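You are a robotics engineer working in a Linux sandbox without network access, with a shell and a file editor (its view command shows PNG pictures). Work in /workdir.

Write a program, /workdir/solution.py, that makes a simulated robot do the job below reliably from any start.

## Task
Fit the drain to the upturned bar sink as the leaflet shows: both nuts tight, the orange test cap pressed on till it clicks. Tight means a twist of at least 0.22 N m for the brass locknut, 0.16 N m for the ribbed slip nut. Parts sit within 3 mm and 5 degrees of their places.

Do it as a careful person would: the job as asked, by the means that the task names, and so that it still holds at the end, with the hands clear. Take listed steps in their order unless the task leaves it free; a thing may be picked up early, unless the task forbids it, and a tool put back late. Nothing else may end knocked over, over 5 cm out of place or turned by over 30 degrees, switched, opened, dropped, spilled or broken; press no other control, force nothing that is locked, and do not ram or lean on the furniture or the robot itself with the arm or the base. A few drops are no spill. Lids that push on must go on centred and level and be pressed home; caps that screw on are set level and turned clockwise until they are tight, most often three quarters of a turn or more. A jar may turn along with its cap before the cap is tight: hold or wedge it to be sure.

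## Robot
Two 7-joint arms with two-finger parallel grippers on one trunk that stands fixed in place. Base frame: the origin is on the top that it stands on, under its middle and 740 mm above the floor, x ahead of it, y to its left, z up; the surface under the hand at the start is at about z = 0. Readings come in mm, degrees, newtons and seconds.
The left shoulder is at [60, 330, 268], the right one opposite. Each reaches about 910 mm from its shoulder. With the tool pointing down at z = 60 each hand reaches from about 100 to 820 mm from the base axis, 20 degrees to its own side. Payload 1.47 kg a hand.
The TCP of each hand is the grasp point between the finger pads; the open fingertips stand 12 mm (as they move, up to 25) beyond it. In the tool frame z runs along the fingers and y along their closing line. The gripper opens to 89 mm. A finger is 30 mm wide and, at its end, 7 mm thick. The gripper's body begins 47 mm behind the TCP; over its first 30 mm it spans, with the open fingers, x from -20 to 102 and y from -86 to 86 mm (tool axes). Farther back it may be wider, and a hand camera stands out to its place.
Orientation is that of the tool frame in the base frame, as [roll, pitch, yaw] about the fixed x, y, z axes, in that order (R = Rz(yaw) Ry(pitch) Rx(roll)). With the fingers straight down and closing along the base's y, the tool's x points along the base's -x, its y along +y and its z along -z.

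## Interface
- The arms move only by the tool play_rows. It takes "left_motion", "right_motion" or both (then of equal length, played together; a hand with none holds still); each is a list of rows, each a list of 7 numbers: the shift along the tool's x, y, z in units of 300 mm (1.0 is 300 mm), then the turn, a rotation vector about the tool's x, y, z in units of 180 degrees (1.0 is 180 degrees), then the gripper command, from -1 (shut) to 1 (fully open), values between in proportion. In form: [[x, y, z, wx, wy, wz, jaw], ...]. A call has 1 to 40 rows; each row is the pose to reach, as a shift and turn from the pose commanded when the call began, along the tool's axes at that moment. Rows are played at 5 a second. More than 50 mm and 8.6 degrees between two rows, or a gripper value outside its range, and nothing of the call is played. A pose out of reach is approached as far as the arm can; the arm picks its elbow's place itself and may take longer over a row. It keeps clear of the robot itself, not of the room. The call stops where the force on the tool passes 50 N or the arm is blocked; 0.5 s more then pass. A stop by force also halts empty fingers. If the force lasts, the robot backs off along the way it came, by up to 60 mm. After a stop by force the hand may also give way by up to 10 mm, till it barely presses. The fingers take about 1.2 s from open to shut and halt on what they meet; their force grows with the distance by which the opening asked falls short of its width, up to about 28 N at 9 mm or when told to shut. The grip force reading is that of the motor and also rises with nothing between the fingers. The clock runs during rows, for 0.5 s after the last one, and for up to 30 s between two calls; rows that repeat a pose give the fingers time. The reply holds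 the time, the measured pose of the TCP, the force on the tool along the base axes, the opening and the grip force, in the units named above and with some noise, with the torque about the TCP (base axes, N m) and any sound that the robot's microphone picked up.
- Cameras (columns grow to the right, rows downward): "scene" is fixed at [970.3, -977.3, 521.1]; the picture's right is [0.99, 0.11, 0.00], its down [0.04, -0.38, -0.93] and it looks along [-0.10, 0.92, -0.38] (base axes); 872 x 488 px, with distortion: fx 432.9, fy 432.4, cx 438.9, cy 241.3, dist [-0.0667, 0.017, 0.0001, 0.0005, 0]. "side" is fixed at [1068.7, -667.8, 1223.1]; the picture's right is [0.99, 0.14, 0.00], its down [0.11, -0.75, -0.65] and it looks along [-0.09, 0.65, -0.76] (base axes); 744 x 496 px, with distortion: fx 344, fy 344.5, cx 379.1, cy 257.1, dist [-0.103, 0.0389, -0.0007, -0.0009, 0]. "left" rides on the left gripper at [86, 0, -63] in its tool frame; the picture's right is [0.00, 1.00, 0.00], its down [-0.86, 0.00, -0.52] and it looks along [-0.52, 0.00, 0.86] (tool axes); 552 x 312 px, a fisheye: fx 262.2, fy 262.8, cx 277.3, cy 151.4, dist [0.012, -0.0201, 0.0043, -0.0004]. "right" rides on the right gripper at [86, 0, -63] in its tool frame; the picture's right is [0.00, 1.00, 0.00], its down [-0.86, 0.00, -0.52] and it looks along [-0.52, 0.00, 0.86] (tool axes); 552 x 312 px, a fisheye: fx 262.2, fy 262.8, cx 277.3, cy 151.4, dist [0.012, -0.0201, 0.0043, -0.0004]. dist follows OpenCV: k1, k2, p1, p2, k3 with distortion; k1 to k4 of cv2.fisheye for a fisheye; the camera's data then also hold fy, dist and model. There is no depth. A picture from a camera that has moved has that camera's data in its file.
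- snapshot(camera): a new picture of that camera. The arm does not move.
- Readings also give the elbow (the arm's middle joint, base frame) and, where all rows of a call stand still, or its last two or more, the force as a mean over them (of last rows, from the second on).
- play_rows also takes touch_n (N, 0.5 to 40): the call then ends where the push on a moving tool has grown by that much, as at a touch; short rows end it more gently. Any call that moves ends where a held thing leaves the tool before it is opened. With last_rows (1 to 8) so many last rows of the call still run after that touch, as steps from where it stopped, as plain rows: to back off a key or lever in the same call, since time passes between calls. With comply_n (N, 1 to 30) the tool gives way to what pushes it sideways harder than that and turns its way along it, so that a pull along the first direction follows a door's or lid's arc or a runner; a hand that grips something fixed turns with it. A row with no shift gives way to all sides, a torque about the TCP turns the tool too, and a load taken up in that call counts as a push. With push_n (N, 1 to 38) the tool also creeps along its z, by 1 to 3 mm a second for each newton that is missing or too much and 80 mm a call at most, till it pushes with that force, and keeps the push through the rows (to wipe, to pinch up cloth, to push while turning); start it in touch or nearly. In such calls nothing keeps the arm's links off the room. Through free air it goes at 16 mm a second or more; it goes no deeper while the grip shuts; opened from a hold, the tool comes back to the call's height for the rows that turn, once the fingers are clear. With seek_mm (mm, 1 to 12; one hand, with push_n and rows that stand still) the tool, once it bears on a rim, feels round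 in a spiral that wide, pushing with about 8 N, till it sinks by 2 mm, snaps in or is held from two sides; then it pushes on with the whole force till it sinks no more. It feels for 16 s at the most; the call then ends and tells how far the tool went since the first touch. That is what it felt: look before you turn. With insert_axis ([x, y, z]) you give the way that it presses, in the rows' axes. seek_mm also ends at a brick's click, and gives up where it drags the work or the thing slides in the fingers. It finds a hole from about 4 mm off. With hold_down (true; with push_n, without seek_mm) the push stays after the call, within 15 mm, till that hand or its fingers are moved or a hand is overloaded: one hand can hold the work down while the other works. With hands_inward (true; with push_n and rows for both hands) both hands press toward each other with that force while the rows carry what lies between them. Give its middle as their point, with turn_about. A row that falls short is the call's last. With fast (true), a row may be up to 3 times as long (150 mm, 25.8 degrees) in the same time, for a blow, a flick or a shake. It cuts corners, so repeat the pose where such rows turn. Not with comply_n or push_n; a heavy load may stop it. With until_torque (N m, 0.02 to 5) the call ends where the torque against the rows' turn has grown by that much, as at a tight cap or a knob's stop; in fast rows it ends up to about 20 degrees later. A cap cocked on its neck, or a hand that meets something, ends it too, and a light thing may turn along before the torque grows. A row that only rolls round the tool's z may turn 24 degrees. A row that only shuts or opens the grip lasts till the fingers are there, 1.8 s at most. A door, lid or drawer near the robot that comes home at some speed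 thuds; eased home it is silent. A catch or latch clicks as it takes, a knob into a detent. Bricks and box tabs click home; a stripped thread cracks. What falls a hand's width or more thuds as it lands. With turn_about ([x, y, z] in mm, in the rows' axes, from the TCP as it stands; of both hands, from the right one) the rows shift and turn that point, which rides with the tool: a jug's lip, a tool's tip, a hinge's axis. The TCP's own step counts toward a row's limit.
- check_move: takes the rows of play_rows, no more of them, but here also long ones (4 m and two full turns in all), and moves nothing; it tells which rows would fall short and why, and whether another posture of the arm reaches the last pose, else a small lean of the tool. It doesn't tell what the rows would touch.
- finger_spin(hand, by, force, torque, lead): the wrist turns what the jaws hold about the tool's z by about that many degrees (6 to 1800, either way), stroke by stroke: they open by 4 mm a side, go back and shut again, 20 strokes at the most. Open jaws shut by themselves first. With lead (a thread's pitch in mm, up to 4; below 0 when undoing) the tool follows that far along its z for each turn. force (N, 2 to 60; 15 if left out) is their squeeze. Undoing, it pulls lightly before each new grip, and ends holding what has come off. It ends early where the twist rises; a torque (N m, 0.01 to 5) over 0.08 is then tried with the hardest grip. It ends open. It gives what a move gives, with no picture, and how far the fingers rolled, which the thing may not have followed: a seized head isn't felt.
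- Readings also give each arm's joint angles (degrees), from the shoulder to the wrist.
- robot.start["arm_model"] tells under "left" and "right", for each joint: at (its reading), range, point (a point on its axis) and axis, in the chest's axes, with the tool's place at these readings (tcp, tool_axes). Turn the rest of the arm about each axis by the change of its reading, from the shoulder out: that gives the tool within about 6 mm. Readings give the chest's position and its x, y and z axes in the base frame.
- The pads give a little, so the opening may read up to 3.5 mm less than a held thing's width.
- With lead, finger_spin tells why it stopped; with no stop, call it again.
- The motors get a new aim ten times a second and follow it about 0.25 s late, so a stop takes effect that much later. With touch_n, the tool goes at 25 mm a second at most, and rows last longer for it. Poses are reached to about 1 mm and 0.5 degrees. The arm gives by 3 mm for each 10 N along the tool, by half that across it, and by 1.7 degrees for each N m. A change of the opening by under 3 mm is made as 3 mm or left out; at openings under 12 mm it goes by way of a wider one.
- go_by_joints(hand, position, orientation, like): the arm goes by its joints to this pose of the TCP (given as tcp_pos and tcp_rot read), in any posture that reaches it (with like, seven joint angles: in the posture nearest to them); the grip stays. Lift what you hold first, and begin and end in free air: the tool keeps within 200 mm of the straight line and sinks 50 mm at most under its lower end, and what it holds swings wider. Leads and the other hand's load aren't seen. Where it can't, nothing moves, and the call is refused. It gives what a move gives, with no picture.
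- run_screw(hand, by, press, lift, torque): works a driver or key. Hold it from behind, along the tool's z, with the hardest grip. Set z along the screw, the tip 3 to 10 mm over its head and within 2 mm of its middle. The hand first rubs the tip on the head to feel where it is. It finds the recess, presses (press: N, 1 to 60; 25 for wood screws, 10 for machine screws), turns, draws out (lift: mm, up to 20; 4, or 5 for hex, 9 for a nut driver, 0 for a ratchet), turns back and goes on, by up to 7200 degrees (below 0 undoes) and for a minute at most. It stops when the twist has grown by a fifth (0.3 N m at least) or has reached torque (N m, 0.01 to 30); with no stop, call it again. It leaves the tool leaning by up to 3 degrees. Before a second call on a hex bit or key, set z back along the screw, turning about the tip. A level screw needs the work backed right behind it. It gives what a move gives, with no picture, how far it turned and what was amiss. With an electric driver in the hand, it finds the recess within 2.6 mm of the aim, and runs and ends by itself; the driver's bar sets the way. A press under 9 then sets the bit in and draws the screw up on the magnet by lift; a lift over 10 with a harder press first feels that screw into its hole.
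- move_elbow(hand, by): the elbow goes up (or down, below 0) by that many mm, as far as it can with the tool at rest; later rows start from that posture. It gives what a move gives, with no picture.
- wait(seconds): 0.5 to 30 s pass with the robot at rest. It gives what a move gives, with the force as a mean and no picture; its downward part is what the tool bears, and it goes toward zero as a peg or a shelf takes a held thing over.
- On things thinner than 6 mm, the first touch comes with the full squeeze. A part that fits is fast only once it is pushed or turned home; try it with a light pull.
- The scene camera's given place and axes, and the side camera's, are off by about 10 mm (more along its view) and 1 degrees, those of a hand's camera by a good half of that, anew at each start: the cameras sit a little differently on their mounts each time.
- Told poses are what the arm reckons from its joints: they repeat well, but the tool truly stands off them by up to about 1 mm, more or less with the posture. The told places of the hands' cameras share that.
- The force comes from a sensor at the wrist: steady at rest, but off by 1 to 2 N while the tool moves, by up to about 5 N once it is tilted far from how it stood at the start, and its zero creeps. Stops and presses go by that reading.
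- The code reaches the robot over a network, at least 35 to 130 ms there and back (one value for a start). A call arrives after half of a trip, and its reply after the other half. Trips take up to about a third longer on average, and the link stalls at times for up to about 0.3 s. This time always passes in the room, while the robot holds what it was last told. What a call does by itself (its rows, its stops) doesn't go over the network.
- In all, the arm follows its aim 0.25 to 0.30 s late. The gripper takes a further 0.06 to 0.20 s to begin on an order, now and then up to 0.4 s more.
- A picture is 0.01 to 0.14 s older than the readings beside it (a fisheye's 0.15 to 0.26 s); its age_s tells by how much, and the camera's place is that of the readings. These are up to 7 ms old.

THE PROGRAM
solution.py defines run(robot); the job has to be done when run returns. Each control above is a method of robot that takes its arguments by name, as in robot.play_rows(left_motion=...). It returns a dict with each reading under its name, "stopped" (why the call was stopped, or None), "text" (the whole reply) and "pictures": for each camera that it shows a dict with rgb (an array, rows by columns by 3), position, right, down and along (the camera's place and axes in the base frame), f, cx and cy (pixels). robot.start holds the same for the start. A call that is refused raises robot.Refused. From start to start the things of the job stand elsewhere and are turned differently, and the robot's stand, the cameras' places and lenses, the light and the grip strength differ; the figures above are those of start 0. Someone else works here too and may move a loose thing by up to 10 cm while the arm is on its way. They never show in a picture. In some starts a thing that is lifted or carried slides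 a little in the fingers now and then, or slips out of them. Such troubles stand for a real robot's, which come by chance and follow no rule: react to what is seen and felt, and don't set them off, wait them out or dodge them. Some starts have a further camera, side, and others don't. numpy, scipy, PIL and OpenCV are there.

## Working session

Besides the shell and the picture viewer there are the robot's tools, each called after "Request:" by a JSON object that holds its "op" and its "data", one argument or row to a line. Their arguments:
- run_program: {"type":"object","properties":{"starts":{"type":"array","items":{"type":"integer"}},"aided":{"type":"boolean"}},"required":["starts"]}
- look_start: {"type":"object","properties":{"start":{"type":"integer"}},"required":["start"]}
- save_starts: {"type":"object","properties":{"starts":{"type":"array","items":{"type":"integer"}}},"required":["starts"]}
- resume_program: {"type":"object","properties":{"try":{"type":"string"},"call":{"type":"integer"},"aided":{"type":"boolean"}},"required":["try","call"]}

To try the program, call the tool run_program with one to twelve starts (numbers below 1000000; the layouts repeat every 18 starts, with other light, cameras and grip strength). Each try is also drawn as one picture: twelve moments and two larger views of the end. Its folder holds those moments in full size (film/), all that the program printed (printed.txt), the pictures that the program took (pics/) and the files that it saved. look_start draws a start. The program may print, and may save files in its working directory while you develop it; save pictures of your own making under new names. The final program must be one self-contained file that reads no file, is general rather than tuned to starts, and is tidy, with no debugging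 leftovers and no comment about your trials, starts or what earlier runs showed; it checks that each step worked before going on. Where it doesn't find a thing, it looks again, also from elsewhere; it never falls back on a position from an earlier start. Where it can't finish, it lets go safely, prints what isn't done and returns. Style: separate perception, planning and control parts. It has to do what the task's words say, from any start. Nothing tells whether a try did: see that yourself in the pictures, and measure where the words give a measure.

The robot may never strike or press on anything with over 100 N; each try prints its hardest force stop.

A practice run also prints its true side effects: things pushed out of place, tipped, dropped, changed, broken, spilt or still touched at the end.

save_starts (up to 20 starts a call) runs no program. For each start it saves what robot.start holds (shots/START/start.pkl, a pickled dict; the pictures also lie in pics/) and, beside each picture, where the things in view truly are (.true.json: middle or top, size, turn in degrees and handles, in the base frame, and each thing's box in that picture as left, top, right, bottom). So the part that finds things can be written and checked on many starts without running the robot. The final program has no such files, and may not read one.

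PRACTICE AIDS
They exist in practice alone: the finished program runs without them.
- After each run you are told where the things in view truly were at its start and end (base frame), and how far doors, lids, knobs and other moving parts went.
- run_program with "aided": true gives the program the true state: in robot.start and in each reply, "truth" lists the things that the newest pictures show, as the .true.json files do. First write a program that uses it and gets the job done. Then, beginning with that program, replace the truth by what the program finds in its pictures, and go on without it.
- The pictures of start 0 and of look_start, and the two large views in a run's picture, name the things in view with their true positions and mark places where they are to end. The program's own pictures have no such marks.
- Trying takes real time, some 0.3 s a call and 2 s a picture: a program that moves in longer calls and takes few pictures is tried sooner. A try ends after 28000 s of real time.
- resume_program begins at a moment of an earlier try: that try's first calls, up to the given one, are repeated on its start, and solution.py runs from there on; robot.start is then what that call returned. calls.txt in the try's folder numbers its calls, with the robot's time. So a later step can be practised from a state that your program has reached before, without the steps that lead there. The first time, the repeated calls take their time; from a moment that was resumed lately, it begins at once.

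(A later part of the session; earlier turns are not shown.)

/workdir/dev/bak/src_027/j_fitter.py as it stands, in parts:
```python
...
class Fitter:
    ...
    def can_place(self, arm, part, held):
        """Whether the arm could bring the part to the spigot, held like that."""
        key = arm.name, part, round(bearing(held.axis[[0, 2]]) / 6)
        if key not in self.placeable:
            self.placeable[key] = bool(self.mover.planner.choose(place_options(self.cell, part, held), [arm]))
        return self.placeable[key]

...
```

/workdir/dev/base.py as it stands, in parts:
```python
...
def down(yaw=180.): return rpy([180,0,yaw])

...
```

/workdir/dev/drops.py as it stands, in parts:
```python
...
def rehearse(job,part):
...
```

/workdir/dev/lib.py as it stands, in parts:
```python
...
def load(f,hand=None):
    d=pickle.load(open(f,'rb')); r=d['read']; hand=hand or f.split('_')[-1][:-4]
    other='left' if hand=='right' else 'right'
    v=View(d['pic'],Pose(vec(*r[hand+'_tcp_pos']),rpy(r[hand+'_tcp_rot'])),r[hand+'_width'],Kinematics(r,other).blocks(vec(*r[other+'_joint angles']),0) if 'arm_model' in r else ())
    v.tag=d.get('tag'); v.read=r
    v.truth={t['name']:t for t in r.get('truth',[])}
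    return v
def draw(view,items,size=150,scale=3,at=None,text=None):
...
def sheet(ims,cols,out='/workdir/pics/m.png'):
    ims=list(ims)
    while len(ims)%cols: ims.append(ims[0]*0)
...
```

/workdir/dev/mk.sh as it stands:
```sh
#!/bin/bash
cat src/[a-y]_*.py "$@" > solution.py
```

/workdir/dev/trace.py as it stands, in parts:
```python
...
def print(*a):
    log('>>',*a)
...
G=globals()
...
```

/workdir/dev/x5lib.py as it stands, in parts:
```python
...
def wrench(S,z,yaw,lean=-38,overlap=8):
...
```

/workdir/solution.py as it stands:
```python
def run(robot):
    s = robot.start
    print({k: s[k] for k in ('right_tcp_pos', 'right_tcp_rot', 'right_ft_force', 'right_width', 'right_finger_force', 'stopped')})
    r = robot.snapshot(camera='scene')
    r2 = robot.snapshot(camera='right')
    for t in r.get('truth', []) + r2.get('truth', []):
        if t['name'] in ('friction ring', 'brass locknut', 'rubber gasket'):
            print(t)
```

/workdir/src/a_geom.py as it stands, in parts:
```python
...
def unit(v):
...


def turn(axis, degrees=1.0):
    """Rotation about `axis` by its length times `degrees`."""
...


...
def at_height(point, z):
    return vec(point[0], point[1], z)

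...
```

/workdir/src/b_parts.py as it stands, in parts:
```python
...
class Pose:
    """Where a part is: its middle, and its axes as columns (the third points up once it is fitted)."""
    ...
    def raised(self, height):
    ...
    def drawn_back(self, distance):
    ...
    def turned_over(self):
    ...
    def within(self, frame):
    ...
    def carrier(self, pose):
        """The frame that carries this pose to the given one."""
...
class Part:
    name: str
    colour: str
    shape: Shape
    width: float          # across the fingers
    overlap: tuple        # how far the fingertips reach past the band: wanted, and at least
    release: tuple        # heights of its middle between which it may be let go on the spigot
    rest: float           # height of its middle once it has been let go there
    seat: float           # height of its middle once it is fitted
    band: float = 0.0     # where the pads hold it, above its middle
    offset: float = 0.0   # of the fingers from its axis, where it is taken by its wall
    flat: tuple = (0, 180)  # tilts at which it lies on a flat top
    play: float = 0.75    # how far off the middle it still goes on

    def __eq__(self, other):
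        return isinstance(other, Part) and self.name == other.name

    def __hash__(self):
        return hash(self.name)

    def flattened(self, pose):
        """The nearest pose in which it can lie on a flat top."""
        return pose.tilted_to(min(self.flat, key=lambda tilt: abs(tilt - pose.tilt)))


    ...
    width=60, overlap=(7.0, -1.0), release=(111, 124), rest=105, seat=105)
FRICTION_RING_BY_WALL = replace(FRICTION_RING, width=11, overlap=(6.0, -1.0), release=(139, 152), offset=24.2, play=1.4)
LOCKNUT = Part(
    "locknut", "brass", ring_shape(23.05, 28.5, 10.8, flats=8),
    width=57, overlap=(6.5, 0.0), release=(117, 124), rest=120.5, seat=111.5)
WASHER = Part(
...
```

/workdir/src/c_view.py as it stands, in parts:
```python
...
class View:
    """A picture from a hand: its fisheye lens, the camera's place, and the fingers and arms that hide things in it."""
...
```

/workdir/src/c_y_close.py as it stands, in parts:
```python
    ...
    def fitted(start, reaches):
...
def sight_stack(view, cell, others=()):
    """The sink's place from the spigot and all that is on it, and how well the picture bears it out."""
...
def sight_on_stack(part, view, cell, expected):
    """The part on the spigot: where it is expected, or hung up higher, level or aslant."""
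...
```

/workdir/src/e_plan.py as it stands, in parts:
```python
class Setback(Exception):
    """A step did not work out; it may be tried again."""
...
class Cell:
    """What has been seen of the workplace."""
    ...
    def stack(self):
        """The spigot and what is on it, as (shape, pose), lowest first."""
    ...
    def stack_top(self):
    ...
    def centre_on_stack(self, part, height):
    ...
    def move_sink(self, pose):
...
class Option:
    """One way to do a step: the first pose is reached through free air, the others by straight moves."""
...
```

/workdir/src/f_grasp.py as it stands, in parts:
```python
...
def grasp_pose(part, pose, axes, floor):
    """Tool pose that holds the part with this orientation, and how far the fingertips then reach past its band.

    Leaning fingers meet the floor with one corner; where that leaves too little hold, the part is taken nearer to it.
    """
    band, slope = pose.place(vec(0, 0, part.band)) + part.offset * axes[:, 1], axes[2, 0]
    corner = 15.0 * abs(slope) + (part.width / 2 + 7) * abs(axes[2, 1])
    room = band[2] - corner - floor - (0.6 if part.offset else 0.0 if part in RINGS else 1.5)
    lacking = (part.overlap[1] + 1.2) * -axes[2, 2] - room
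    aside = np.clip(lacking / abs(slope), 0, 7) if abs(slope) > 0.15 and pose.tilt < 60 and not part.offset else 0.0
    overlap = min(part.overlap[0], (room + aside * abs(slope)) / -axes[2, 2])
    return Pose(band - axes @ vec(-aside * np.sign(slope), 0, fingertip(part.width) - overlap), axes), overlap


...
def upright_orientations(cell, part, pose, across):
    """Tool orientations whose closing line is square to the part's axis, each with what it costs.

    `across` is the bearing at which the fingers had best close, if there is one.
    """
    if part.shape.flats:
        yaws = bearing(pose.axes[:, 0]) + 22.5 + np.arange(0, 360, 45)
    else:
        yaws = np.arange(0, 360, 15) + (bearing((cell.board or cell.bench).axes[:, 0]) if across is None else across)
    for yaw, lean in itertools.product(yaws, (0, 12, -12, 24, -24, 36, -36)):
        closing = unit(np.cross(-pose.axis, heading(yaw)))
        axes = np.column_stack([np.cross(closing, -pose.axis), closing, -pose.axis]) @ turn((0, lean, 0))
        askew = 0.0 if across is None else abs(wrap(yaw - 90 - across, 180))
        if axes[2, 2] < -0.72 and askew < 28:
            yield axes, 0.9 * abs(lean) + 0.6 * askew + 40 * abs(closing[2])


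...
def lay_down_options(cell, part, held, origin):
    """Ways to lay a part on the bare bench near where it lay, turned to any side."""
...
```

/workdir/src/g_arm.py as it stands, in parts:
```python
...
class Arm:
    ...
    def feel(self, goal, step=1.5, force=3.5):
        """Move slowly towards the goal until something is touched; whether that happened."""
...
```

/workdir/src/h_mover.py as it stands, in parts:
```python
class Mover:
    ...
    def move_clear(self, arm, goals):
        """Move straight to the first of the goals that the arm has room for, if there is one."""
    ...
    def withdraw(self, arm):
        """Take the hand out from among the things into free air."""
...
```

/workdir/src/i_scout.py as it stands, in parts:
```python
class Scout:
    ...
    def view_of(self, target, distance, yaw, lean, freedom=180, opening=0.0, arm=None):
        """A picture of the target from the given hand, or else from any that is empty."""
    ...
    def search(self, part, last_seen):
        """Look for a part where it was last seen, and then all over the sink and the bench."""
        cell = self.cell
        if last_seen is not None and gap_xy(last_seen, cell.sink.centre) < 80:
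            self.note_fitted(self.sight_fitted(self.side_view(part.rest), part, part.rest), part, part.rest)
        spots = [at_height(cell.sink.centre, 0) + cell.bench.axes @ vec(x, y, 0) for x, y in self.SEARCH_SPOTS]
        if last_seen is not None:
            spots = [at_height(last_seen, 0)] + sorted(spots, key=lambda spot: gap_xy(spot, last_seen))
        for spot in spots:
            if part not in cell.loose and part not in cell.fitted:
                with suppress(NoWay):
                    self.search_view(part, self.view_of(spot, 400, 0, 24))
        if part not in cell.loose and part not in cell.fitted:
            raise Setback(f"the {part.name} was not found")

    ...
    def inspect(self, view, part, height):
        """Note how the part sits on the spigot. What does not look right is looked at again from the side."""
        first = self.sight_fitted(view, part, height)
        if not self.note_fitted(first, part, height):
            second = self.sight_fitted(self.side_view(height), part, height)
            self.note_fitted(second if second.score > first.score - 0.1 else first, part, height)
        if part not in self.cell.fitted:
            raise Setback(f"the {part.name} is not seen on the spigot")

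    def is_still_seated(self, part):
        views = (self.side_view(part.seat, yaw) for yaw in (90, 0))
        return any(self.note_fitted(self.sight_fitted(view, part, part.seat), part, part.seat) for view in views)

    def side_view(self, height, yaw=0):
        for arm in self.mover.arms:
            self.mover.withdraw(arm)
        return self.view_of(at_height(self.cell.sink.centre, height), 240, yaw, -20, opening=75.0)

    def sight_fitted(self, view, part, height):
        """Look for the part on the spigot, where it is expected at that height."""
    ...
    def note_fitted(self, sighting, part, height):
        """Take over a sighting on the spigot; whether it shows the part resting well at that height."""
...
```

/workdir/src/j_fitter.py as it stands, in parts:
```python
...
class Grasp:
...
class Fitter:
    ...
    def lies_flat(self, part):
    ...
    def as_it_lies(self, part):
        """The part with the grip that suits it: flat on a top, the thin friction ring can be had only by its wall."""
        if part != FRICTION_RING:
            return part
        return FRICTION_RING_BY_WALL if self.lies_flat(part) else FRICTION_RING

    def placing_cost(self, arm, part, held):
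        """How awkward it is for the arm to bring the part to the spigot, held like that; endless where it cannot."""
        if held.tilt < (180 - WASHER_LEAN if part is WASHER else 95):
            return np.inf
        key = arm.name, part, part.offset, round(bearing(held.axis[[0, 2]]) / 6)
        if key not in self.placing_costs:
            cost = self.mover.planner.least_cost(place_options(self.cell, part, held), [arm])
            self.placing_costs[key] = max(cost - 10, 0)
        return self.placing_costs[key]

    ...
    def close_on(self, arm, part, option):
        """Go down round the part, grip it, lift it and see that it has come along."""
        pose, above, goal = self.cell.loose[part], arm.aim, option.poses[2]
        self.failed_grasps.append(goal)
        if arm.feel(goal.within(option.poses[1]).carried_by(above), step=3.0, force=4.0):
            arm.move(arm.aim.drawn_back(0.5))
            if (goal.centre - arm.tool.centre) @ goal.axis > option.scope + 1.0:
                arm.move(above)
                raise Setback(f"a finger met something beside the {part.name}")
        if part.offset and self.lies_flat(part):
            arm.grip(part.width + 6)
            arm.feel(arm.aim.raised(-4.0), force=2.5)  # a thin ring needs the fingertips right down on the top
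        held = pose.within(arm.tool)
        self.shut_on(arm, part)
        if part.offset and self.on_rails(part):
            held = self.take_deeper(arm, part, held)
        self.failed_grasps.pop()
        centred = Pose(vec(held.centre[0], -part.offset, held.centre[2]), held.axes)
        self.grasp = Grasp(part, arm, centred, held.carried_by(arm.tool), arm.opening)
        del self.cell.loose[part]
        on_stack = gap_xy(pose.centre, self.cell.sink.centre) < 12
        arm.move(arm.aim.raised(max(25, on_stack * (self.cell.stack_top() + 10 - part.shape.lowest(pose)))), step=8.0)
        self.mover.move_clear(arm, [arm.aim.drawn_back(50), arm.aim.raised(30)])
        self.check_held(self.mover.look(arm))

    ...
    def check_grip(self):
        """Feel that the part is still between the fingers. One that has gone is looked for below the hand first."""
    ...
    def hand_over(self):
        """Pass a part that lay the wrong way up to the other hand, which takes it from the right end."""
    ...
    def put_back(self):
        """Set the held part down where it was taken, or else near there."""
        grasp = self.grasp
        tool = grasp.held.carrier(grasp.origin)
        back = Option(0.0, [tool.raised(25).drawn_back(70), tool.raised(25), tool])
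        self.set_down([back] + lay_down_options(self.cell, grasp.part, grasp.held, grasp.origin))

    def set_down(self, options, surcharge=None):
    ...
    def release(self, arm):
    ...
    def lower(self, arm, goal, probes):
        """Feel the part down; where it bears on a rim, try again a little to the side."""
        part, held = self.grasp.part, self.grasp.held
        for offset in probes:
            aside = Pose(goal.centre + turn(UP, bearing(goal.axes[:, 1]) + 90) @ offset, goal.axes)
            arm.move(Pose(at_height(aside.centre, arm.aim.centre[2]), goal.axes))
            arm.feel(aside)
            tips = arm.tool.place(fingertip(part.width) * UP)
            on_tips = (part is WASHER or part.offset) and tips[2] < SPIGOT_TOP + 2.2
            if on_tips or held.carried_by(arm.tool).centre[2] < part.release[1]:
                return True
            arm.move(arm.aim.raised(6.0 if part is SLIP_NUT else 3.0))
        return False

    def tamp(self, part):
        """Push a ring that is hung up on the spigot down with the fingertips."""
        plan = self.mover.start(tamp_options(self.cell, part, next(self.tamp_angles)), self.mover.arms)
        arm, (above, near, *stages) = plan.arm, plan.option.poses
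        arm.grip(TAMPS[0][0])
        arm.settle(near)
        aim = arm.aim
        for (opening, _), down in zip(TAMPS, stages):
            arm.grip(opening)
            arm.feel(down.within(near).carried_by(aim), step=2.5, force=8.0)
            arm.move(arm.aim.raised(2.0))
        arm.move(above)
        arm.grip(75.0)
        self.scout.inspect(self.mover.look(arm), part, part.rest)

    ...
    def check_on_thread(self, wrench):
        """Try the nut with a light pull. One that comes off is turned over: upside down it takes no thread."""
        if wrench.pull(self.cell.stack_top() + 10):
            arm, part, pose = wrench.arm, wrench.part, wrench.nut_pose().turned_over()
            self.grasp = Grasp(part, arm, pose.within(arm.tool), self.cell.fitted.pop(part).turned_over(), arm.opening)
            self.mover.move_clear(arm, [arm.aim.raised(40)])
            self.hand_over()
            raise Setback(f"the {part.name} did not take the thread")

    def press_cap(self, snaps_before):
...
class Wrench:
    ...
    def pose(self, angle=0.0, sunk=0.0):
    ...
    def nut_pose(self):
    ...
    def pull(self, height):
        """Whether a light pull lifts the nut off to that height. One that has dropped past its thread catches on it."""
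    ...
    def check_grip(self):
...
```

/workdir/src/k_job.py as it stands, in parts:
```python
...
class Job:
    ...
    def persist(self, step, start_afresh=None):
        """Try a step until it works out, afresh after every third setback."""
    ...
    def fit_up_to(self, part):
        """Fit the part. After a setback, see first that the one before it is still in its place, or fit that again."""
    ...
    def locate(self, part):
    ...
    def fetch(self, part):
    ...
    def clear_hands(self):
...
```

```bash
cd /workdir && cat runs/075_start196/pics/536_left.json; echo; grep -n "^class View" -A32 src/c_view.py; sed -n 1,66p src/c_y_close.py; grep -n "def rests_well\|def lies_on_top\|def is_on_stack\|def is_seated\|def centre_on_stack\|def stack_top" -A7 -h src/*.py | cut -d- -f2- | head -70; sed -n 1,22p src/i_scout.py; sed -n 232,247p src/f_grasp.py
```

```text
{"position": [676.3, 88.3, 271.3], "right": [0.0023, -1.0, 0.0008], "down": [-0.6263, -0.0008, 0.7796], "along": [-0.7796, -0.0023, -0.6263], "f": 262.2, "cx": 277.3, "cy": 151.4, "fy": 262.8, "dist": [0.012, -0.0201, 0.0043, -0.0004], "model": "fisheye", "age_s": 0.228}
7:class View:
8-    """A picture from a hand: its fisheye lens, the camera's place, and the fingers and arms that hide things in it."""
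9-
10-    def __init__(self, picture, tool, opening, screens=(), wood=None):
11-        self.image = picture["rgb"].astype(np.float32)
12-        self.focal = vec(picture["f"], picture.get("fy", picture["f"]))
13-        self.middle = vec(picture["cx"], picture["cy"])
14-        self.dist = [*picture["dist"][::-1], 1.0]
15-        axes = np.column_stack([picture["right"], picture["down"], picture["along"]])
16-        self.told = self.frame = Pose(np.array(picture["position"], float), Rotation.from_matrix(axes).as_matrix())
17-        self.tool, self.opening, self.screens = tool, opening, list(screens)
18-        smooth = cv2.GaussianBlur(self.image, (0, 0), 0.6)
19-        self.slope = [cv2.Scharr(smooth, cv2.CV_32F, *order, scale=1 / 32) for order in ((1, 0), (0, 1))]
20-        self.light = cv2.GaussianBlur(self.image.mean(axis=2), (0, 0), 3)
21-        self.wood = self.wood_tone() if wood is None else wood
22-
23-    def remount(self, mount):
24-        """Correct the told place of the camera by a shift and a turn in its own axes."""
25-        self.frame = Pose(np.zeros(3)).nudged(mount).carried_by(self.told)
26-        return self
27-
28-    def project(self, points):
29-        local = self.frame.local(points)
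30-        off = np.hypot(local[..., 0], local[..., 1]) + 1e-9
31-        angle = np.minimum(np.arctan2(off, local[..., 2]), 1.5)
32-        return local[..., :2] * (angle * np.polyval(self.dist, angle ** 2) / off)[..., None] * self.focal + self.middle
33-
34-    def ground(self, pixels, height):
35-        """Where the rays through the pixels meet a level plane; far away for rays that do not."""
36-        flat = (pixels - self.middle) / self.focal
37-        angles = np.linspace(0, 1.4, 100)
38-        angle = np.interp(np.linalg.norm(flat, axis=-1, keepdims=True),
39-                          angles * np.polyval(self.dist, angles ** 2), angles)


def rail_bearing(view, ring):
    """The way the rails run under a ring: that of the stripes seen through its hole."""
    points = ring.centre + disc(19.0, 0.7)
    points = points[view.shows(points)]
    light = sample(view.tones, view.project(points))[:, 2]

    def striping(angle):
        bins = np.round((points - ring.centre) @ heading(angle + 90) + 20).astype(int)
        return np.sum(np.bincount(bins, light - light.mean()) ** 2 / np.maximum(np.bincount(bins), 1))

    return max(range(180), key=striping)


def likeness(shape, pose, view, colours, others=()):
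    """A sighting scored by how much of the shape shows its colour, plus the agreement of its edges."""
    surface = pose.place(shape.surface(pose.local(view.frame.centre)))
    surface = surface[unobstructed(surface, view, others)]
    outline = Outline(shape, pose, view, others)
    if len(surface) < 3 or len(outline.points) < 9:
        return Sighting(pose, 0.0)
    return Sighting(pose, float(sample(colours, view.project(surface)).mean()) + outline.agreement())


def best_fit(part, view, starts, slack, axes=np.eye(3), others=()):
    """The best fit from several starts, each a pose and a handicap for how unlikely it is."""
    colours = colour_map(view, part.colour, view.wood)

    def fitted(start, reaches):
        pose = fit(part.shape, start[0], [view], slack, others, axes, reaches=reaches)
        sighting = likeness(part.shape, pose, view, colours, others)
        return sighting.score - start[1], sighting, start

    rough = sorted((fitted(start, (4, 2.5)) for start in starts[1:]), key=lambda found: -found[0])
    starts = starts[:1] + [start for _, _, start in rough[:4]]
    return max((fitted(start, (4, 3, 2, 1.5, 1.5)) for start in starts), key=lambda found: found[0])[1]


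def sight_held(part, view, held):
    """The part between the fingers. It may have slid along the pads or swung, and a ring may droop."""
    pose, closing = held.carried_by(view.tool), view.tool.axes[:, 1]
    sideways = unit(np.cross(UP, closing))
    axes = np.column_stack([sideways, closing, np.cross(sideways, closing)])
    slides = [(x, z, 0, 0) for x in (0, -2, 2, -4, 4, -7, 7, -11, 11) for z in (0, -3, 3, -6, 6, 10)]
    slides += [(x, z, 0, angle) for x, z in ((0, 0), (0, 5), (-9, 4), (9, 4)) for angle in (-20, -10, 10, 20)]
    if part.offset:
        slides += [(x, 6, droop, angle) for x in (0, -10, 10) for droop in (-12, 12) for angle in (0, -15, 15)]
    starts = [(pose.nudged(vec(x, 0, z, droop, angle, 0), axes),
               min(0.04 * abs(x), 0.2) + 0.008 * abs(z) + 0.005 * np.hypot(droop, angle))
              for x, z, droop, angle in slides]
    slack = (1.5 if part is TAILPIECE else 0.3, 0.7, 1.5, 1.0 if part.offset else 0.3, 3, 0.3)
    return best_fit(part, view, starts, slack, axes)


def sight_stack(view, cell, others=()):
    """The sink's place from the spigot and all that is on it, and how well the picture bears it out."""
    stack = Assembly([(shape, pose.within(cell.sink)) for shape, pose in cell.stack()])
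    starts = [cell.sink, slide_onto(stack, cell.sink, view, 12, others)]
    poses = [fit(stack, pose, [view], (3, 3, 0.01, 0.01, 0.01, 0.01), others, reaches=(3, 2, 1.5)) for pose in starts]
    outlines = [Outline(stack, pose, view, others) for pose in poses]
    found = [Sighting(pose, outline.agreement() if len(outline.points) > 30 else 0.0)
             for pose, outline in zip(poses, outlines)]
    return found[0] if found[0].score > found[1].score - 0.03 else found[1]


34:    def stack_top(self):
        return max(pose.centre[2] + shape.high for shape, pose in self.stack())

37:    def centre_on_stack(self, part, height):
        yaw = bearing(self.fitted.get(part, self.sink).axes[:, 0])
        self.fitted[part] = Pose(at_height(self.sink.centre, height), turn(UP, yaw))

41:    def is_on_stack(self, part):
        return part in self.fitted or (part in self.loose and gap_xy(self.loose[part].centre, self.sink.centre) < 30)

44:    def rests_well(self, part):
        """Whether the part lies level round the spigot, no higher than it does when let go there."""
        pose = self.fitted[part]
        is_low = part.seat - 4.5 < pose.centre[2] < part.rest + 2.8
        return is_low and pose.tilt < 6 and gap_xy(pose.centre, self.sink.centre) < 3

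50:    def lies_on_top(self, part):
        """Whether a ring has not got round the spigot but lies on its top."""
        pose = self.fitted[part]
        high_side = pose.centre[2] + part.shape.radius * np.hypot(*pose.axis[:2])
        return high_side > SPIGOT_TOP and gap_xy(pose.centre, self.sink.centre) > 3

56:    def is_seated(self, part):
        return self.rests_well(part) and self.fitted[part].centre[2] < part.seat + 2.8

    def rail(self, rise=0.0):
        """The rod that stands out from the stud behind the bench; with `rise`, also the air above it."""
        return Block(self.bench.place(vec(-700, -330, 458 + rise / 2)), vec(0, 190, rise / 2), self.bench.axes, 10.0)

    def room_blocks(self):


class Scout:
    """Takes the hand cameras to where they see things, and keeps the cell up to date."""
    OVERVIEWS = (((400, 0, 0), 90), ((480, -20, 0), 0), ((480, -150, 0), 45), ((480, 100, 0), 30))
    SPIGOT_VIEWS = ((300, 0, 24), (190, -70, 0), (190, 20, 0), (190, 110, 12))
    SEARCH_SPOTS = ((0, 330), (0, -300), (-130, 430), (130, 430), (130, 200), (-130, 220), (130, -200), (-130, -200),
                    (130, 0), (-130, 0))
    SEEN, HELD, ON_STACK = 1.0, 1.0, 1.15  # least scores of a part that is loose, in the hand, on the spigot
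    SPIGOT_SEEN, STACK_SEEN, BOARD_SEEN, SINK_SEEN, LEAFLET_SEEN = 0.38, 0.3, 0.5, 0.3, 0.25

    def __init__(self, mover):
        self.mover, self.cell = mover, mover.cell
        self.sink_lost = False

    def view_of(self, target, distance, yaw, lean, freedom=180, opening=0.0, arm=None):
        """A picture of the target from the given hand, or else from any that is empty."""
        arms = [arm] if arm else [arm for arm in self.mover.arms if arm.is_empty]
        arm = self.mover.start(view_options(target, distance, yaw, lean, freedom), arms).arm
        arm.grip(opening)
        return self.mover.look(arm)


def tamp_options(cell, part, askew):
    """Fingertips astride the spigot, over a ring that is hung up: above it, near it, and down in two stages.

    One finger is best over the ring's high side, or `askew` degrees round from there.
    """
    tips = [(TAMPS[0][0], SPIGOT_TOP + 45), (TAMPS[0][0], SPIGOT_TOP + 5)]
    tips += [(opening, max(lowest, part.rest + part.shape.high - 1)) for opening, lowest in TAMPS]
    options = []
    for angle in range(0, 360, 30):
        axes = pointing_down(bearing(cell.fitted[part].axis) + 90 + askew + angle)
        poses = [Pose(at_height(cell.sink.centre, z + fingertip(opening)), axes) for opening, z in tips]
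        options.append(Option(0.4 * abs(wrap(angle, 180)), poses))
    return options
```

```bash
cd /workdir && cat > /tmp/t1.py <<'E'
exec(open('/workdir/dev/lib.py').read())
from PIL import Image
def raw(run,name,opening):
    d=json.load(open(f'/workdir/runs/{run}/pics/{name}.json')); d['rgb']=np.array(Image.open(f'/workdir/runs/{run}/pics/{name}.png').convert('RGB'))
    C=np.column_stack([d['right'],d['down'],d['along']]); M=np.column_stack([(0,1,0),unit(vec(-0.86,0,-0.52)),CAMERA_AXIS])
    R=Rotation.from_matrix(C@M.T).as_matrix()
    return View(d,Pose(vec(*d['position'])-R@CAMERA_PLACE,R),opening)
wood=raw('075_start196','018_right',0).wood
ims=[]
for name in ('536_left','548_right','553_left','611_left'):
    v=raw('075_start196',name,75); v.wood=wood
    cell=Cell(); cell.sink=Pose(vec(490,89,0),turn(UP,9)); cell.centre_on_stack(GASKET,102)
    s0=sight_stack(v,cell); cell.centre_on_stack(FRICTION_RING,105)
    s=sight_stack(v,cell); print(name,'stack',s0.pose.centre,round(s0.score,2),s.pose.centre,round(s.score,2))
    cell.move_sink(s0.pose)
    r=sight_on_stack(FRICTION_RING,v,cell,cell.fitted[FRICTION_RING]); print('  ring',r.pose.centre,r.pose.tilt,r.score)
    ims.append(draw(v,[(FRICTION_RING.shape,r.pose)]+[x for x in cell.stack() if x[0] is not FRICTION_RING.shape],size=120,scale=3))
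sheet(ims,4)
E
python /tmp/t1.py
```

```text
536_left stack [482.06  93.87   0.  ] 0.19 [483.07  94.02   0.  ] 0.18
  ring [482.2   94.07 112.06] 0.7419501265697626 0.4814054821798444
548_right stack [489.72  90.31  -0.  ] 0.11 [496.2   92.98  -0.  ] 0.18
  ring [492.15  94.8  129.81] 36.006162325868374 1.1853069534408471
553_left stack [481.9  93.6   0. ] 0.2 [482.85  93.82   0.  ] 0.19
  ring [477.51  96.14 131.62] 35.80181178219921 0.528812576648318
611_left stack [482.    93.46   0.  ] 0.2 [482.84  93.8   -0.  ] 0.2
  ring [482.25  93.45 103.49] 0.4464673060843595 0.38207085191378803
```

View /workdir/pics/m.png

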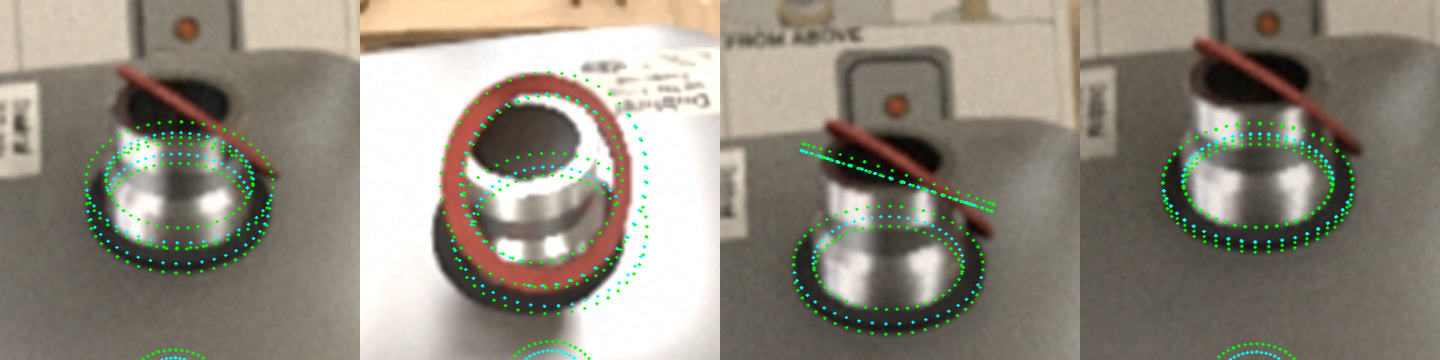

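```bash
cd /workdir && cat dev/ed.py; grep -n "BY_WALL\|is_still_seated\|\.offset" src/*.py | cut -c1-170; cat > /tmp/e.py <<'E'
def sub(f,a,b):
    p=f'/workdir/src/{f}.py'; s=open(p).read(); assert s.count(a)==1,(f,a,s.count(a)); open(p,'w').write(s.replace(a,b))

# 1. flat friction ring
sub('b_parts','''    play: float = 0.75    # how far off the middle it still goes on
''','''    play: float = 0.75    # how far off the middle it still goes on
    aside: float = 7.0    # how far from the pads' middle it may be held
    leans: tuple = (0, 12, -12, 24, -24, 36, -36)  # of the fingers that take it
''')
sub('b_parts','''FRICTION_RING_BY_WALL = replace(FRICTION_RING, width=11, overlap=(6.0, -1.0), release=(139, 152), offset=24.2, play=1.4)
''','''FLAT_FRICTION_RING = replace(FRICTION_RING, aside=15.0, leans=(36, -36))
''')
sub('f_grasp','''    aside = np.clip(lacking / abs(slope), 0, 7) if abs(slope) > 0.15 and pose.tilt < 60 and not part.offset else 0.0
''','''    by_corner = abs(slope) > 0.15 and pose.tilt < 60 and not part.offset
    aside = np.clip(lacking / abs(slope), 0, part.aside) if by_corner else 0.0
''')
sub('f_grasp','itertools.product(yaws, (0, 12, -12, 24, -24, 36, -36))','itertools.product(yaws, part.leans)')
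sub('j_fitter','''        """The part with the grip that suits it: flat on a top, the thin friction ring can be had only by its wall."""
        if part != FRICTION_RING:
            return part
        return FRICTION_RING_BY_WALL if self.lies_flat(part) else FRICTION_RING
''','''        """The part with the grip that suits it.

        Flat on a top, the thin friction ring needs the corners of leaning fingers: their rounded ends ride up over it.
        """
        if part != FRICTION_RING:
            return part
        return FLAT_FRICTION_RING if self.lies_flat(part) else FRICTION_RING
''')
sub('j_fitter','key = arm.name, part, part.offset, round(','key = arm.name, part, round(')
sub('j_fitter','''        if part.offset and self.lies_flat(part):
''','''        if part in (GASKET, FRICTION_RING) and self.lies_flat(part):
''')

# 2. the thread is felt for before the locknut is let go
sub('b_parts','release=(117, 124), rest=120.5','release=(116, 124), rest=120.5')
sub('j_fitter','''            arm.feel(aside)
            tips =''','''            if not arm.feel(aside) and part is LOCKNUT:
                self.feel_for_thread(arm)
            tips =''')
sub('j_fitter','''    def tamp(self, part):
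''','''    def feel_for_thread(self, arm):
        """Lift a locknut that has gone down without meeting its thread. It catches on it, or else it is upside down."""
        grasp = self.grasp
        if not arm.feel(arm.aim.raised(self.cell.stack_top() + 10 - grasp.part.shape.low - grasp.part.release[0])):
            self.turn_over()

    def turn_over(self):
        """Turn over a nut that has just been lifted off the spigot: upside down it takes no thread."""
        grasp = self.grasp
        grasp.held, grasp.origin = grasp.held.turned_over(), grasp.origin.turned_over()
        self.mover.move_clear(grasp.arm, [grasp.arm.aim.raised(40)])
        self.hand_over()
        raise Setback(f"the {grasp.part.name} did not take the thread")

    def tamp(self, part):
''')
sub('j_fitter','''        """Try the nut with a light pull. One that comes off is turned over: upside down it takes no thread."""
        if wrench.pull(self.cell.stack_top() + 10):
            arm, part, pose = wrench.arm, wrench.part, wrench.nut_pose().turned_over()
            self.grasp = Grasp(part, arm, pose.within(arm.tool), self.cell.fitted.pop(part).turned_over(), arm.opening)
            self.mover.move_clear(arm, [arm.aim.raised(40)])
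            self.hand_over()
            raise Setback(f"the {part.name} did not take the thread")
''','''        """Try the nut with a light pull; one that comes off is turned over."""
        if wrench.pull(self.cell.stack_top() + 10):
            arm, part = wrench.arm, wrench.part
            self.grasp = Grasp(part, arm, wrench.nut_pose().within(arm.tool), self.cell.fitted.pop(part), arm.opening)
            self.turn_over()
''')

# 3. put_back
sub('j_fitter','''        """Set the held part down where it was taken, or else near there."""
        grasp = self.grasp
        tool = grasp.held.carrier(grasp.origin)
        back = Option(0.0, [tool.raised(25).drawn_back(70), tool.raised(25), tool])
        self.set_down([back] + lay_down_options(self.cell, grasp.part, grasp.held, grasp.origin))
''','''        """Set the held part down where it was taken, unless that was on the sink, or else on the bench near there."""
        grasp = self.grasp
        options = lay_down_options(self.cell, grasp.part, grasp.held, grasp.origin)
        if grasp.origin.centre[2] < BOWL_TOP:
            tool = grasp.held.carrier(grasp.origin)
            options.append(Option(0.0, [tool.raised(25).drawn_back(70), tool.raised(25), tool]))
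        self.set_down(options)
''')

# 4. several side views
sub('i_scout','''            self.note_fitted(self.sight_fitted(self.side_view(part.rest), part, part.rest), part, part.rest)
''','''            self.is_seen_resting(self.side_views(part.rest, (0, 90) if part in RINGS else (0,)), part, part.rest)
''')
sub('i_scout','''        first = self.sight_fitted(view, part, height)
        if not self.note_fitted(first, part, height):
            second = self.sight_fitted(self.side_view(height), part, height)
            self.note_fitted(second if second.score > first.score - 0.1 else first, part, height)
        if part not''','''        self.is_seen_resting(itertools.chain([view], self.side_views(height, (0,))), part, height)
        if part not''')
sub('i_scout','''        views = (self.side_view(part.seat, yaw) for yaw in (90, 0))
        return any(self.note_fitted(self.sight_fitted(view, part, part.seat), part, part.seat) for view in views)

    def side_view(self, height, yaw=0):
        for arm in self.mover.arms:
            self.mover.withdraw(arm)
        return self.view_of(at_height(self.cell.sink.centre, height), 240, yaw, -20, opening=75.0)
''','''        return self.is_seen_resting(self.side_views(part.seat, (90, 0)), part, part.seat)

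    def is_seen_resting(self, views, part, height):
        """Go through the views till one shows the part resting well on the spigot, and note the clearest sighting."""
        best = None
        for view in views:
            sighting = self.sight_fitted(view, part, height)
            if best is None or sighting.score > best.score - 0.1:
                best = sighting
            if self.note_fitted(best, part, height):
                return True
        return False

    def side_views(self, height, yaws):
        """Pictures of the stack from those sides, each taken when it is asked for."""
        for yaw in yaws:
            for arm in self.mover.arms:
                self.mover.withdraw(arm)
            yield self.view_of(at_height(self.cell.sink.centre, height), 240, yaw, -20, opening=75.0)
''')
E
python /tmp/e.py && grep -n "side_view\b\|side_view(" src/*.py dev/trace.py; awk 'length>120' src/*.py; sed -n 22,75p src/i_scout.py; sed -n 70,90p dev/trace.py
```

```text
def _p(f): return '/workdir/'+(f if '/' in f else 'src/'+f+'.py')
def sub(f,*pairs):
    f=_p(f); s=open(f).read()
    for a,b in zip(pairs[::2],pairs[1::2]):
        assert s.count(a)==1,(f,a,s.count(a)); s=s.replace(a,b)
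    open(f,'w').write(s)
def cut(f,a,b,new):
    f=_p(f); s=open(f).read(); assert s.count(a)==1,(a,s.count(a)); i=s.index(a); j=s.index(b,i+1) if b else len(s); open(f,'w').write(s[:i]+new+s[j:])
src/b_parts.py:282:FRICTION_RING_BY_WALL = replace(FRICTION_RING, width=11, overlap=(6.0, -1.0), release=(139, 152), offset=24.2, play=1.4)
src/c_y_close.py:47:    if part.offset:
src/c_y_close.py:52:    slack = (1.5 if part is TAILPIECE else 0.3, 0.7, 1.5, 1.0 if part.offset else 0.3, 3, 0.3)
src/f_grasp.py:32:    return BOARD_TOP if level == RAIL_TOP and not part.offset else level
src/f_grasp.py:40:    band, slope = pose.place(vec(0, 0, part.band)) + part.offset * axes[:, 1], axes[2, 0]
src/f_grasp.py:42:    room = band[2] - corner - floor - (0.6 if part.offset else 0.0 if part in RINGS else 1.5)
src/f_grasp.py:44:    aside = np.clip(lacking / abs(slope), 0, 7) if abs(slope) > 0.15 and pose.tilt < 60 and not part.offset else 0.0
src/i_scout.py:148:    def is_still_seated(self, part):
src/j_fitter.py:58:        return FRICTION_RING_BY_WALL if self.lies_flat(part) else FRICTION_RING
src/j_fitter.py:64:        key = arm.name, part, part.offset, round(bearing(held.axis[[0, 2]]) / 6)
src/j_fitter.py:100:        if part.offset and self.lies_flat(part):
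src/j_fitter.py:105:        if part.offset and self.on_rails(part):
src/j_fitter.py:108:        centred = Pose(vec(held.centre[0], -part.offset, held.centre[2]), held.axes)
src/j_fitter.py:119:        if abs(arm.opening - part.width) > (6.0 if part.offset else 3.5):
src/j_fitter.py:280:            on_tips = (part is WASHER or part.offset) and tips[2] < SPIGOT_TOP + 2.2
src/k_job.py:66:            if not self.cell.is_on_stack(self.due) and not self.scout.is_still_seated(self.done[-1]):

    def survey(self):
        """Find sink, leaflet, bench and parts with the right hand, which is free from the start."""
        cell, right, views = self.cell, self.mover.right, []
        cell.sink = cell.leaflet = cell.bench = None
        for target, yaw in self.OVERVIEWS:
            views.append(self.view_of(vec(*target), 640, yaw, 31, freedom=15, arm=right))
            if len(views) > 1:
                (sink, sink_score), (leaflet, leaflet_score) = find_sink(views, vec(450, 0, 0)), find_leaflet(views)
                if sink_score > self.SINK_SEEN and leaflet_score > self.LEAFLET_SEEN:
                    break
        else:
            raise Setback("the sink and the leaflet were not both found")
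        cell.sink, cell.leaflet = sink, leaflet
        close = self.calibrate(right, views)
        cell.leaflet = fit(LEAFLET, find_leaflet(views)[0], views + close, LEVEL_SLACK)
        cell.bench = find_bench(views + close, cell.leaflet)
        self.spot_board(views + close[:1])
        self.spot_parts(views[-1])
        self.spot_parts(close[0])

    def calibrate(self, arm, earlier=()):
        """Find how the camera sits on its hand from views of the bare spigot; returns those views."""
        side, views = -np.sign(arm.kin.shoulder[1]), []
        for distance, yaw, lean in self.SPIGOT_VIEWS:
            views.append(self.view_of(self.cell.sink.centre, distance, side * yaw, lean, freedom=60, arm=arm))
        mount, sink = calibrate([*earlier, *views], self.cell.sink)
        for view in (*earlier, *views):
            view.remount(mount)
        if agreement(SPIGOT, sink, views) < self.SPIGOT_SEEN:
            raise Setback("the spigot was not found")
        arm.mount, arm.wood, self.cell.sink = mount, views[0].wood, sink
        return views

    def calibrate_left(self):
        self.spot_parts(self.calibrate(self.mover.left)[0])

    def find_sink_again(self):
        cell = self.cell
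        views = [self.view_of(at_height(cell.sink.centre, 0), 560, yaw, 24) for yaw in (0, 90)]
        sink, score = find_sink(views, cell.sink.centre)
        if score < self.SINK_SEEN:
            raise Setback("the sink was not found")
        turned = wrap(bearing(sink.axes[:, 0]) - bearing(cell.sink.axes[:, 0]), 90)
        cell.move_sink(Pose(sink.centre, turn(UP, turned) @ cell.sink.axes))
        self.sink_lost = False

    def spot_board(self, views):
        """Find the board with the pegs, on the sink's left; the one on its right holds the rings."""
        cell = self.cell
        pose, score = find_board(views, cell.sink.centre + cell.bench.axes @ vec(0, 330, 0))
        on_the_left = (pose.centre - cell.sink.centre) @ cell.bench.axes[:, 1] > 0
        if score > self.BOARD_SEEN and on_the_left and cell.rim(0).distance(pose.centre) > 50:
            cell.board = pose
hook(Scout,'is_still_seated'); hook(Wrench,'twist_released'); hook(Scout,'examine')
_swing=Planner.elbow_swing
def swing(pl,arm,poses):
    r=_swing(pl,arm,poses)
    if len(r): log('swing',len(r),arm.posture.round(),'->',r[-1].round(),'gap',pl.gaps_along(arm,np.array([arm.posture,r[-1]]),[arm.tool,*poses],[pl.cell.rail()]))
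    return r
Planner.elbow_swing=swing
def run(robot):
    global SPY
    SPY=Spy(robot); job=SPY.job=Job(SPY); t=time.time()
    try: job.run()
    finally: _print('done %d/7, %d pictures, cpu %.0fs, wall %.0fs'%(len(job.done),SPY.n,time.process_time(),time.time()-t))
```

Request:
{"op": "save_starts", "data": {
  "starts": [196,200]
}}

```text
shots/196: start.pkl, pics/000_scene.true.json, pics/000_right.true.json, pics/000_left.true.json, pics/000_side.true.json
shots/200: start.pkl, pics/000_scene.true.json, pics/000_right.true.json, pics/000_left.true.json, pics/000_side.true.json
```

```bash
cd /workdir && cat dev/drops.py; sed -i 's/hook(Fitter,.hand_over.);/hook(Fitter,"hand_over"); hook(Fitter,"feel_for_thread");/' dev/trace.py; grep -c feel_for_thread dev/trace.py; dev/mk.sh; python dev/fake.py 17 1 2>&1 | tail -3
```

```text
# ---- practice only: let go of each part somewhere on its way, to rehearse the recovery
ONLY=globals().get('ONLY') or PARTS
def where(job,part):
    t=SPY.T.get(NAMES[part]); c=vec(*t['centre']); l=job.cell.sink.local(c)
    return '%s t%s wall%.0f'%(c.astype(int),t['tilt'],np.abs(l[:2]).max()-BOWL_HALF)
def rehearse(job,part):
    f,cell,m=job.fitter,job.cell,job.mover; rng=np.random.default_rng(int(abs(cell.sink.centre[0])*1000)+SPY.calls)
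    def get():
        f.check_grip()
        if job.scout.sink_lost: job.scout.find_sink_again()
        if not (f.grasp or part in cell.loose or part in cell.fitted): job.scout.search(part,f.last_seen.get(part))
        if part not in cell.fitted: job.fetch(part)
    job.done[:]=PARTS[:PARTS.index(part)]; job.persist(get,job.start_afresh); g=f.grasp; arm=g.arm
    plan=next(m.planner.plans(place_options(cell,part,g.held),[arm])); m.make_room(plan)
    route=evenly_spaced([arm.posture]+list(m.planner.route(arm,plan.posture)),21); k=rng.integers(1,21)
    for q in route[k%4 or 4:k+1:4]: arm.go_by_joints(q)
    at=arm.tool.centre; arm.grip(g.part.width+12); arm.rest(3.0); arm.grip(0.0); m.look(arm); n=SPY.calls; p0=SPY.n
    SPY.r.snapshot; r=SPY.r.snapshot(camera='scene'); SPY.T.update({t['name']:t for t in r.get('truth',[]) or []})
    first=where(job,part); log('DROPPED',part.name,at,first); said=[]
    G['print']=lambda *a:(log('>>',*a),said.append(str(a[0])[9:].replace(part.name,'P')[:44]))
    try: job.persist(get,job.start_afresh); res='on spigot' if part in cell.fitted else 'OK tilt %s/%.0f'%(SPY.T[NAMES[part]]['tilt'],f.grasp.held.carried_by(f.grasp.arm.tool).tilt)
    except job.MISHAPS as e: res='FAIL '+str(e)[:40]+' now '+where(job,part)
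    _print(part.name[-7:],'p%d'%p0,'k%d z%.0f ->'%(k,at[2]),first,res,sorted(set(said[1:])) if 'FAIL' in res else len(said)-1)
    G['print']=lambda *a:log('>>',*a)
    if f.grasp: f.set_down(lay_down_options(cell,f.grasp.part,f.grasp.held,f.grasp.origin))
def run_(job):
    job.MOST_SETBACKS=5; G['print']=lambda *a:log('>>',*a)
    job.persist(job.scout.survey); job.persist(job.mover.unhook,job.scout.survey); job.persist(job.scout.calibrate_left,job.scout.survey)
    for part in ONLY:
        try: rehearse(job,part)
        except job.MISHAPS as e: _print('rehearsal broke',part.name,e); job.clear_hands()
Job.run=run_
1
17 2 calls 147 26s vi:L4/0 vi:L2/0 vi:L1/0 vi:L2/0 go:R4/0 pl:R3/0 go:L4/0 pl:L2/0 go:L7/5 pl:L2/0 ha:L13/0(14s) ha:R6/0 se:R5/0
Stopped: the locknut did not take the thread. Not done: locknut, tailpiece washer, tailpiece, slip nut, test cap.
1 2 calls 170 36s pi:R27/3 vi:L13/12 vi:L17/15 vi:L7/6 vi:L14/10 go:R18/0 pl:R3/0 go:R2/0 pl:R3/0 go:R15/12 pl:R2/0 ha:R12/0(17s) ha:L8/2 se:L86/32(5s)
```

```bash
cd /workdir && cat > dev/rehearse2.py <<'E'

NORMAL_RUN=Job.run
E
sed -e 's/^Job.run=run_//' dev/drops.py >> dev/rehearse2.py; cat >> dev/rehearse2.py <<'E'
def run2(job):
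    c=SPY.T['upturned bar sink']['centre']
    if (round(c[0]),round(c[1])) in ((490,89),(493,123)): return NORMAL_RUN(job)
    job.MOST_SETBACKS=6; say=print
    job.persist(job.scout.survey); job.persist(job.mover.unhook,job.scout.survey); job.persist(job.scout.calibrate_left,job.scout.survey)
    job.persist(lambda: job.fit_up_to(GASKET),job.start_afresh)
    for _ in range(2):
        try: rehearse(job,FRICTION_RING)
        except job.MISHAPS as e: _print('rehearsal broke',e); job.clear_hands()
    G['print']=say; job.MOST_SETBACKS=10
    try:
        job.persist(lambda: job.fit_up_to(FRICTION_RING),job.start_afresh)
        f=job.fitter
        def invert():
            f.check_grip(); job.locate(LOCKNUT)
            if not f.grasp: job.fetch(LOCKNUT)
            f.grasp.held=f.grasp.held.turned_over(); f.hand_over()
        job.persist(invert); _print('inverted')
        job.persist(lambda: job.fit_up_to(LOCKNUT),job.start_afresh)
    except job.MISHAPS as e: _print('STOP',e)
    job.clear_hands()
Job.run=run2
E
dev/mk.sh dev/trace.py dev/rehearse2.py; python -c "import ast;ast.parse(open('solution.py').read())"; cp -r src dev/bak/src_ctx16a
```

```text
(no output)
```

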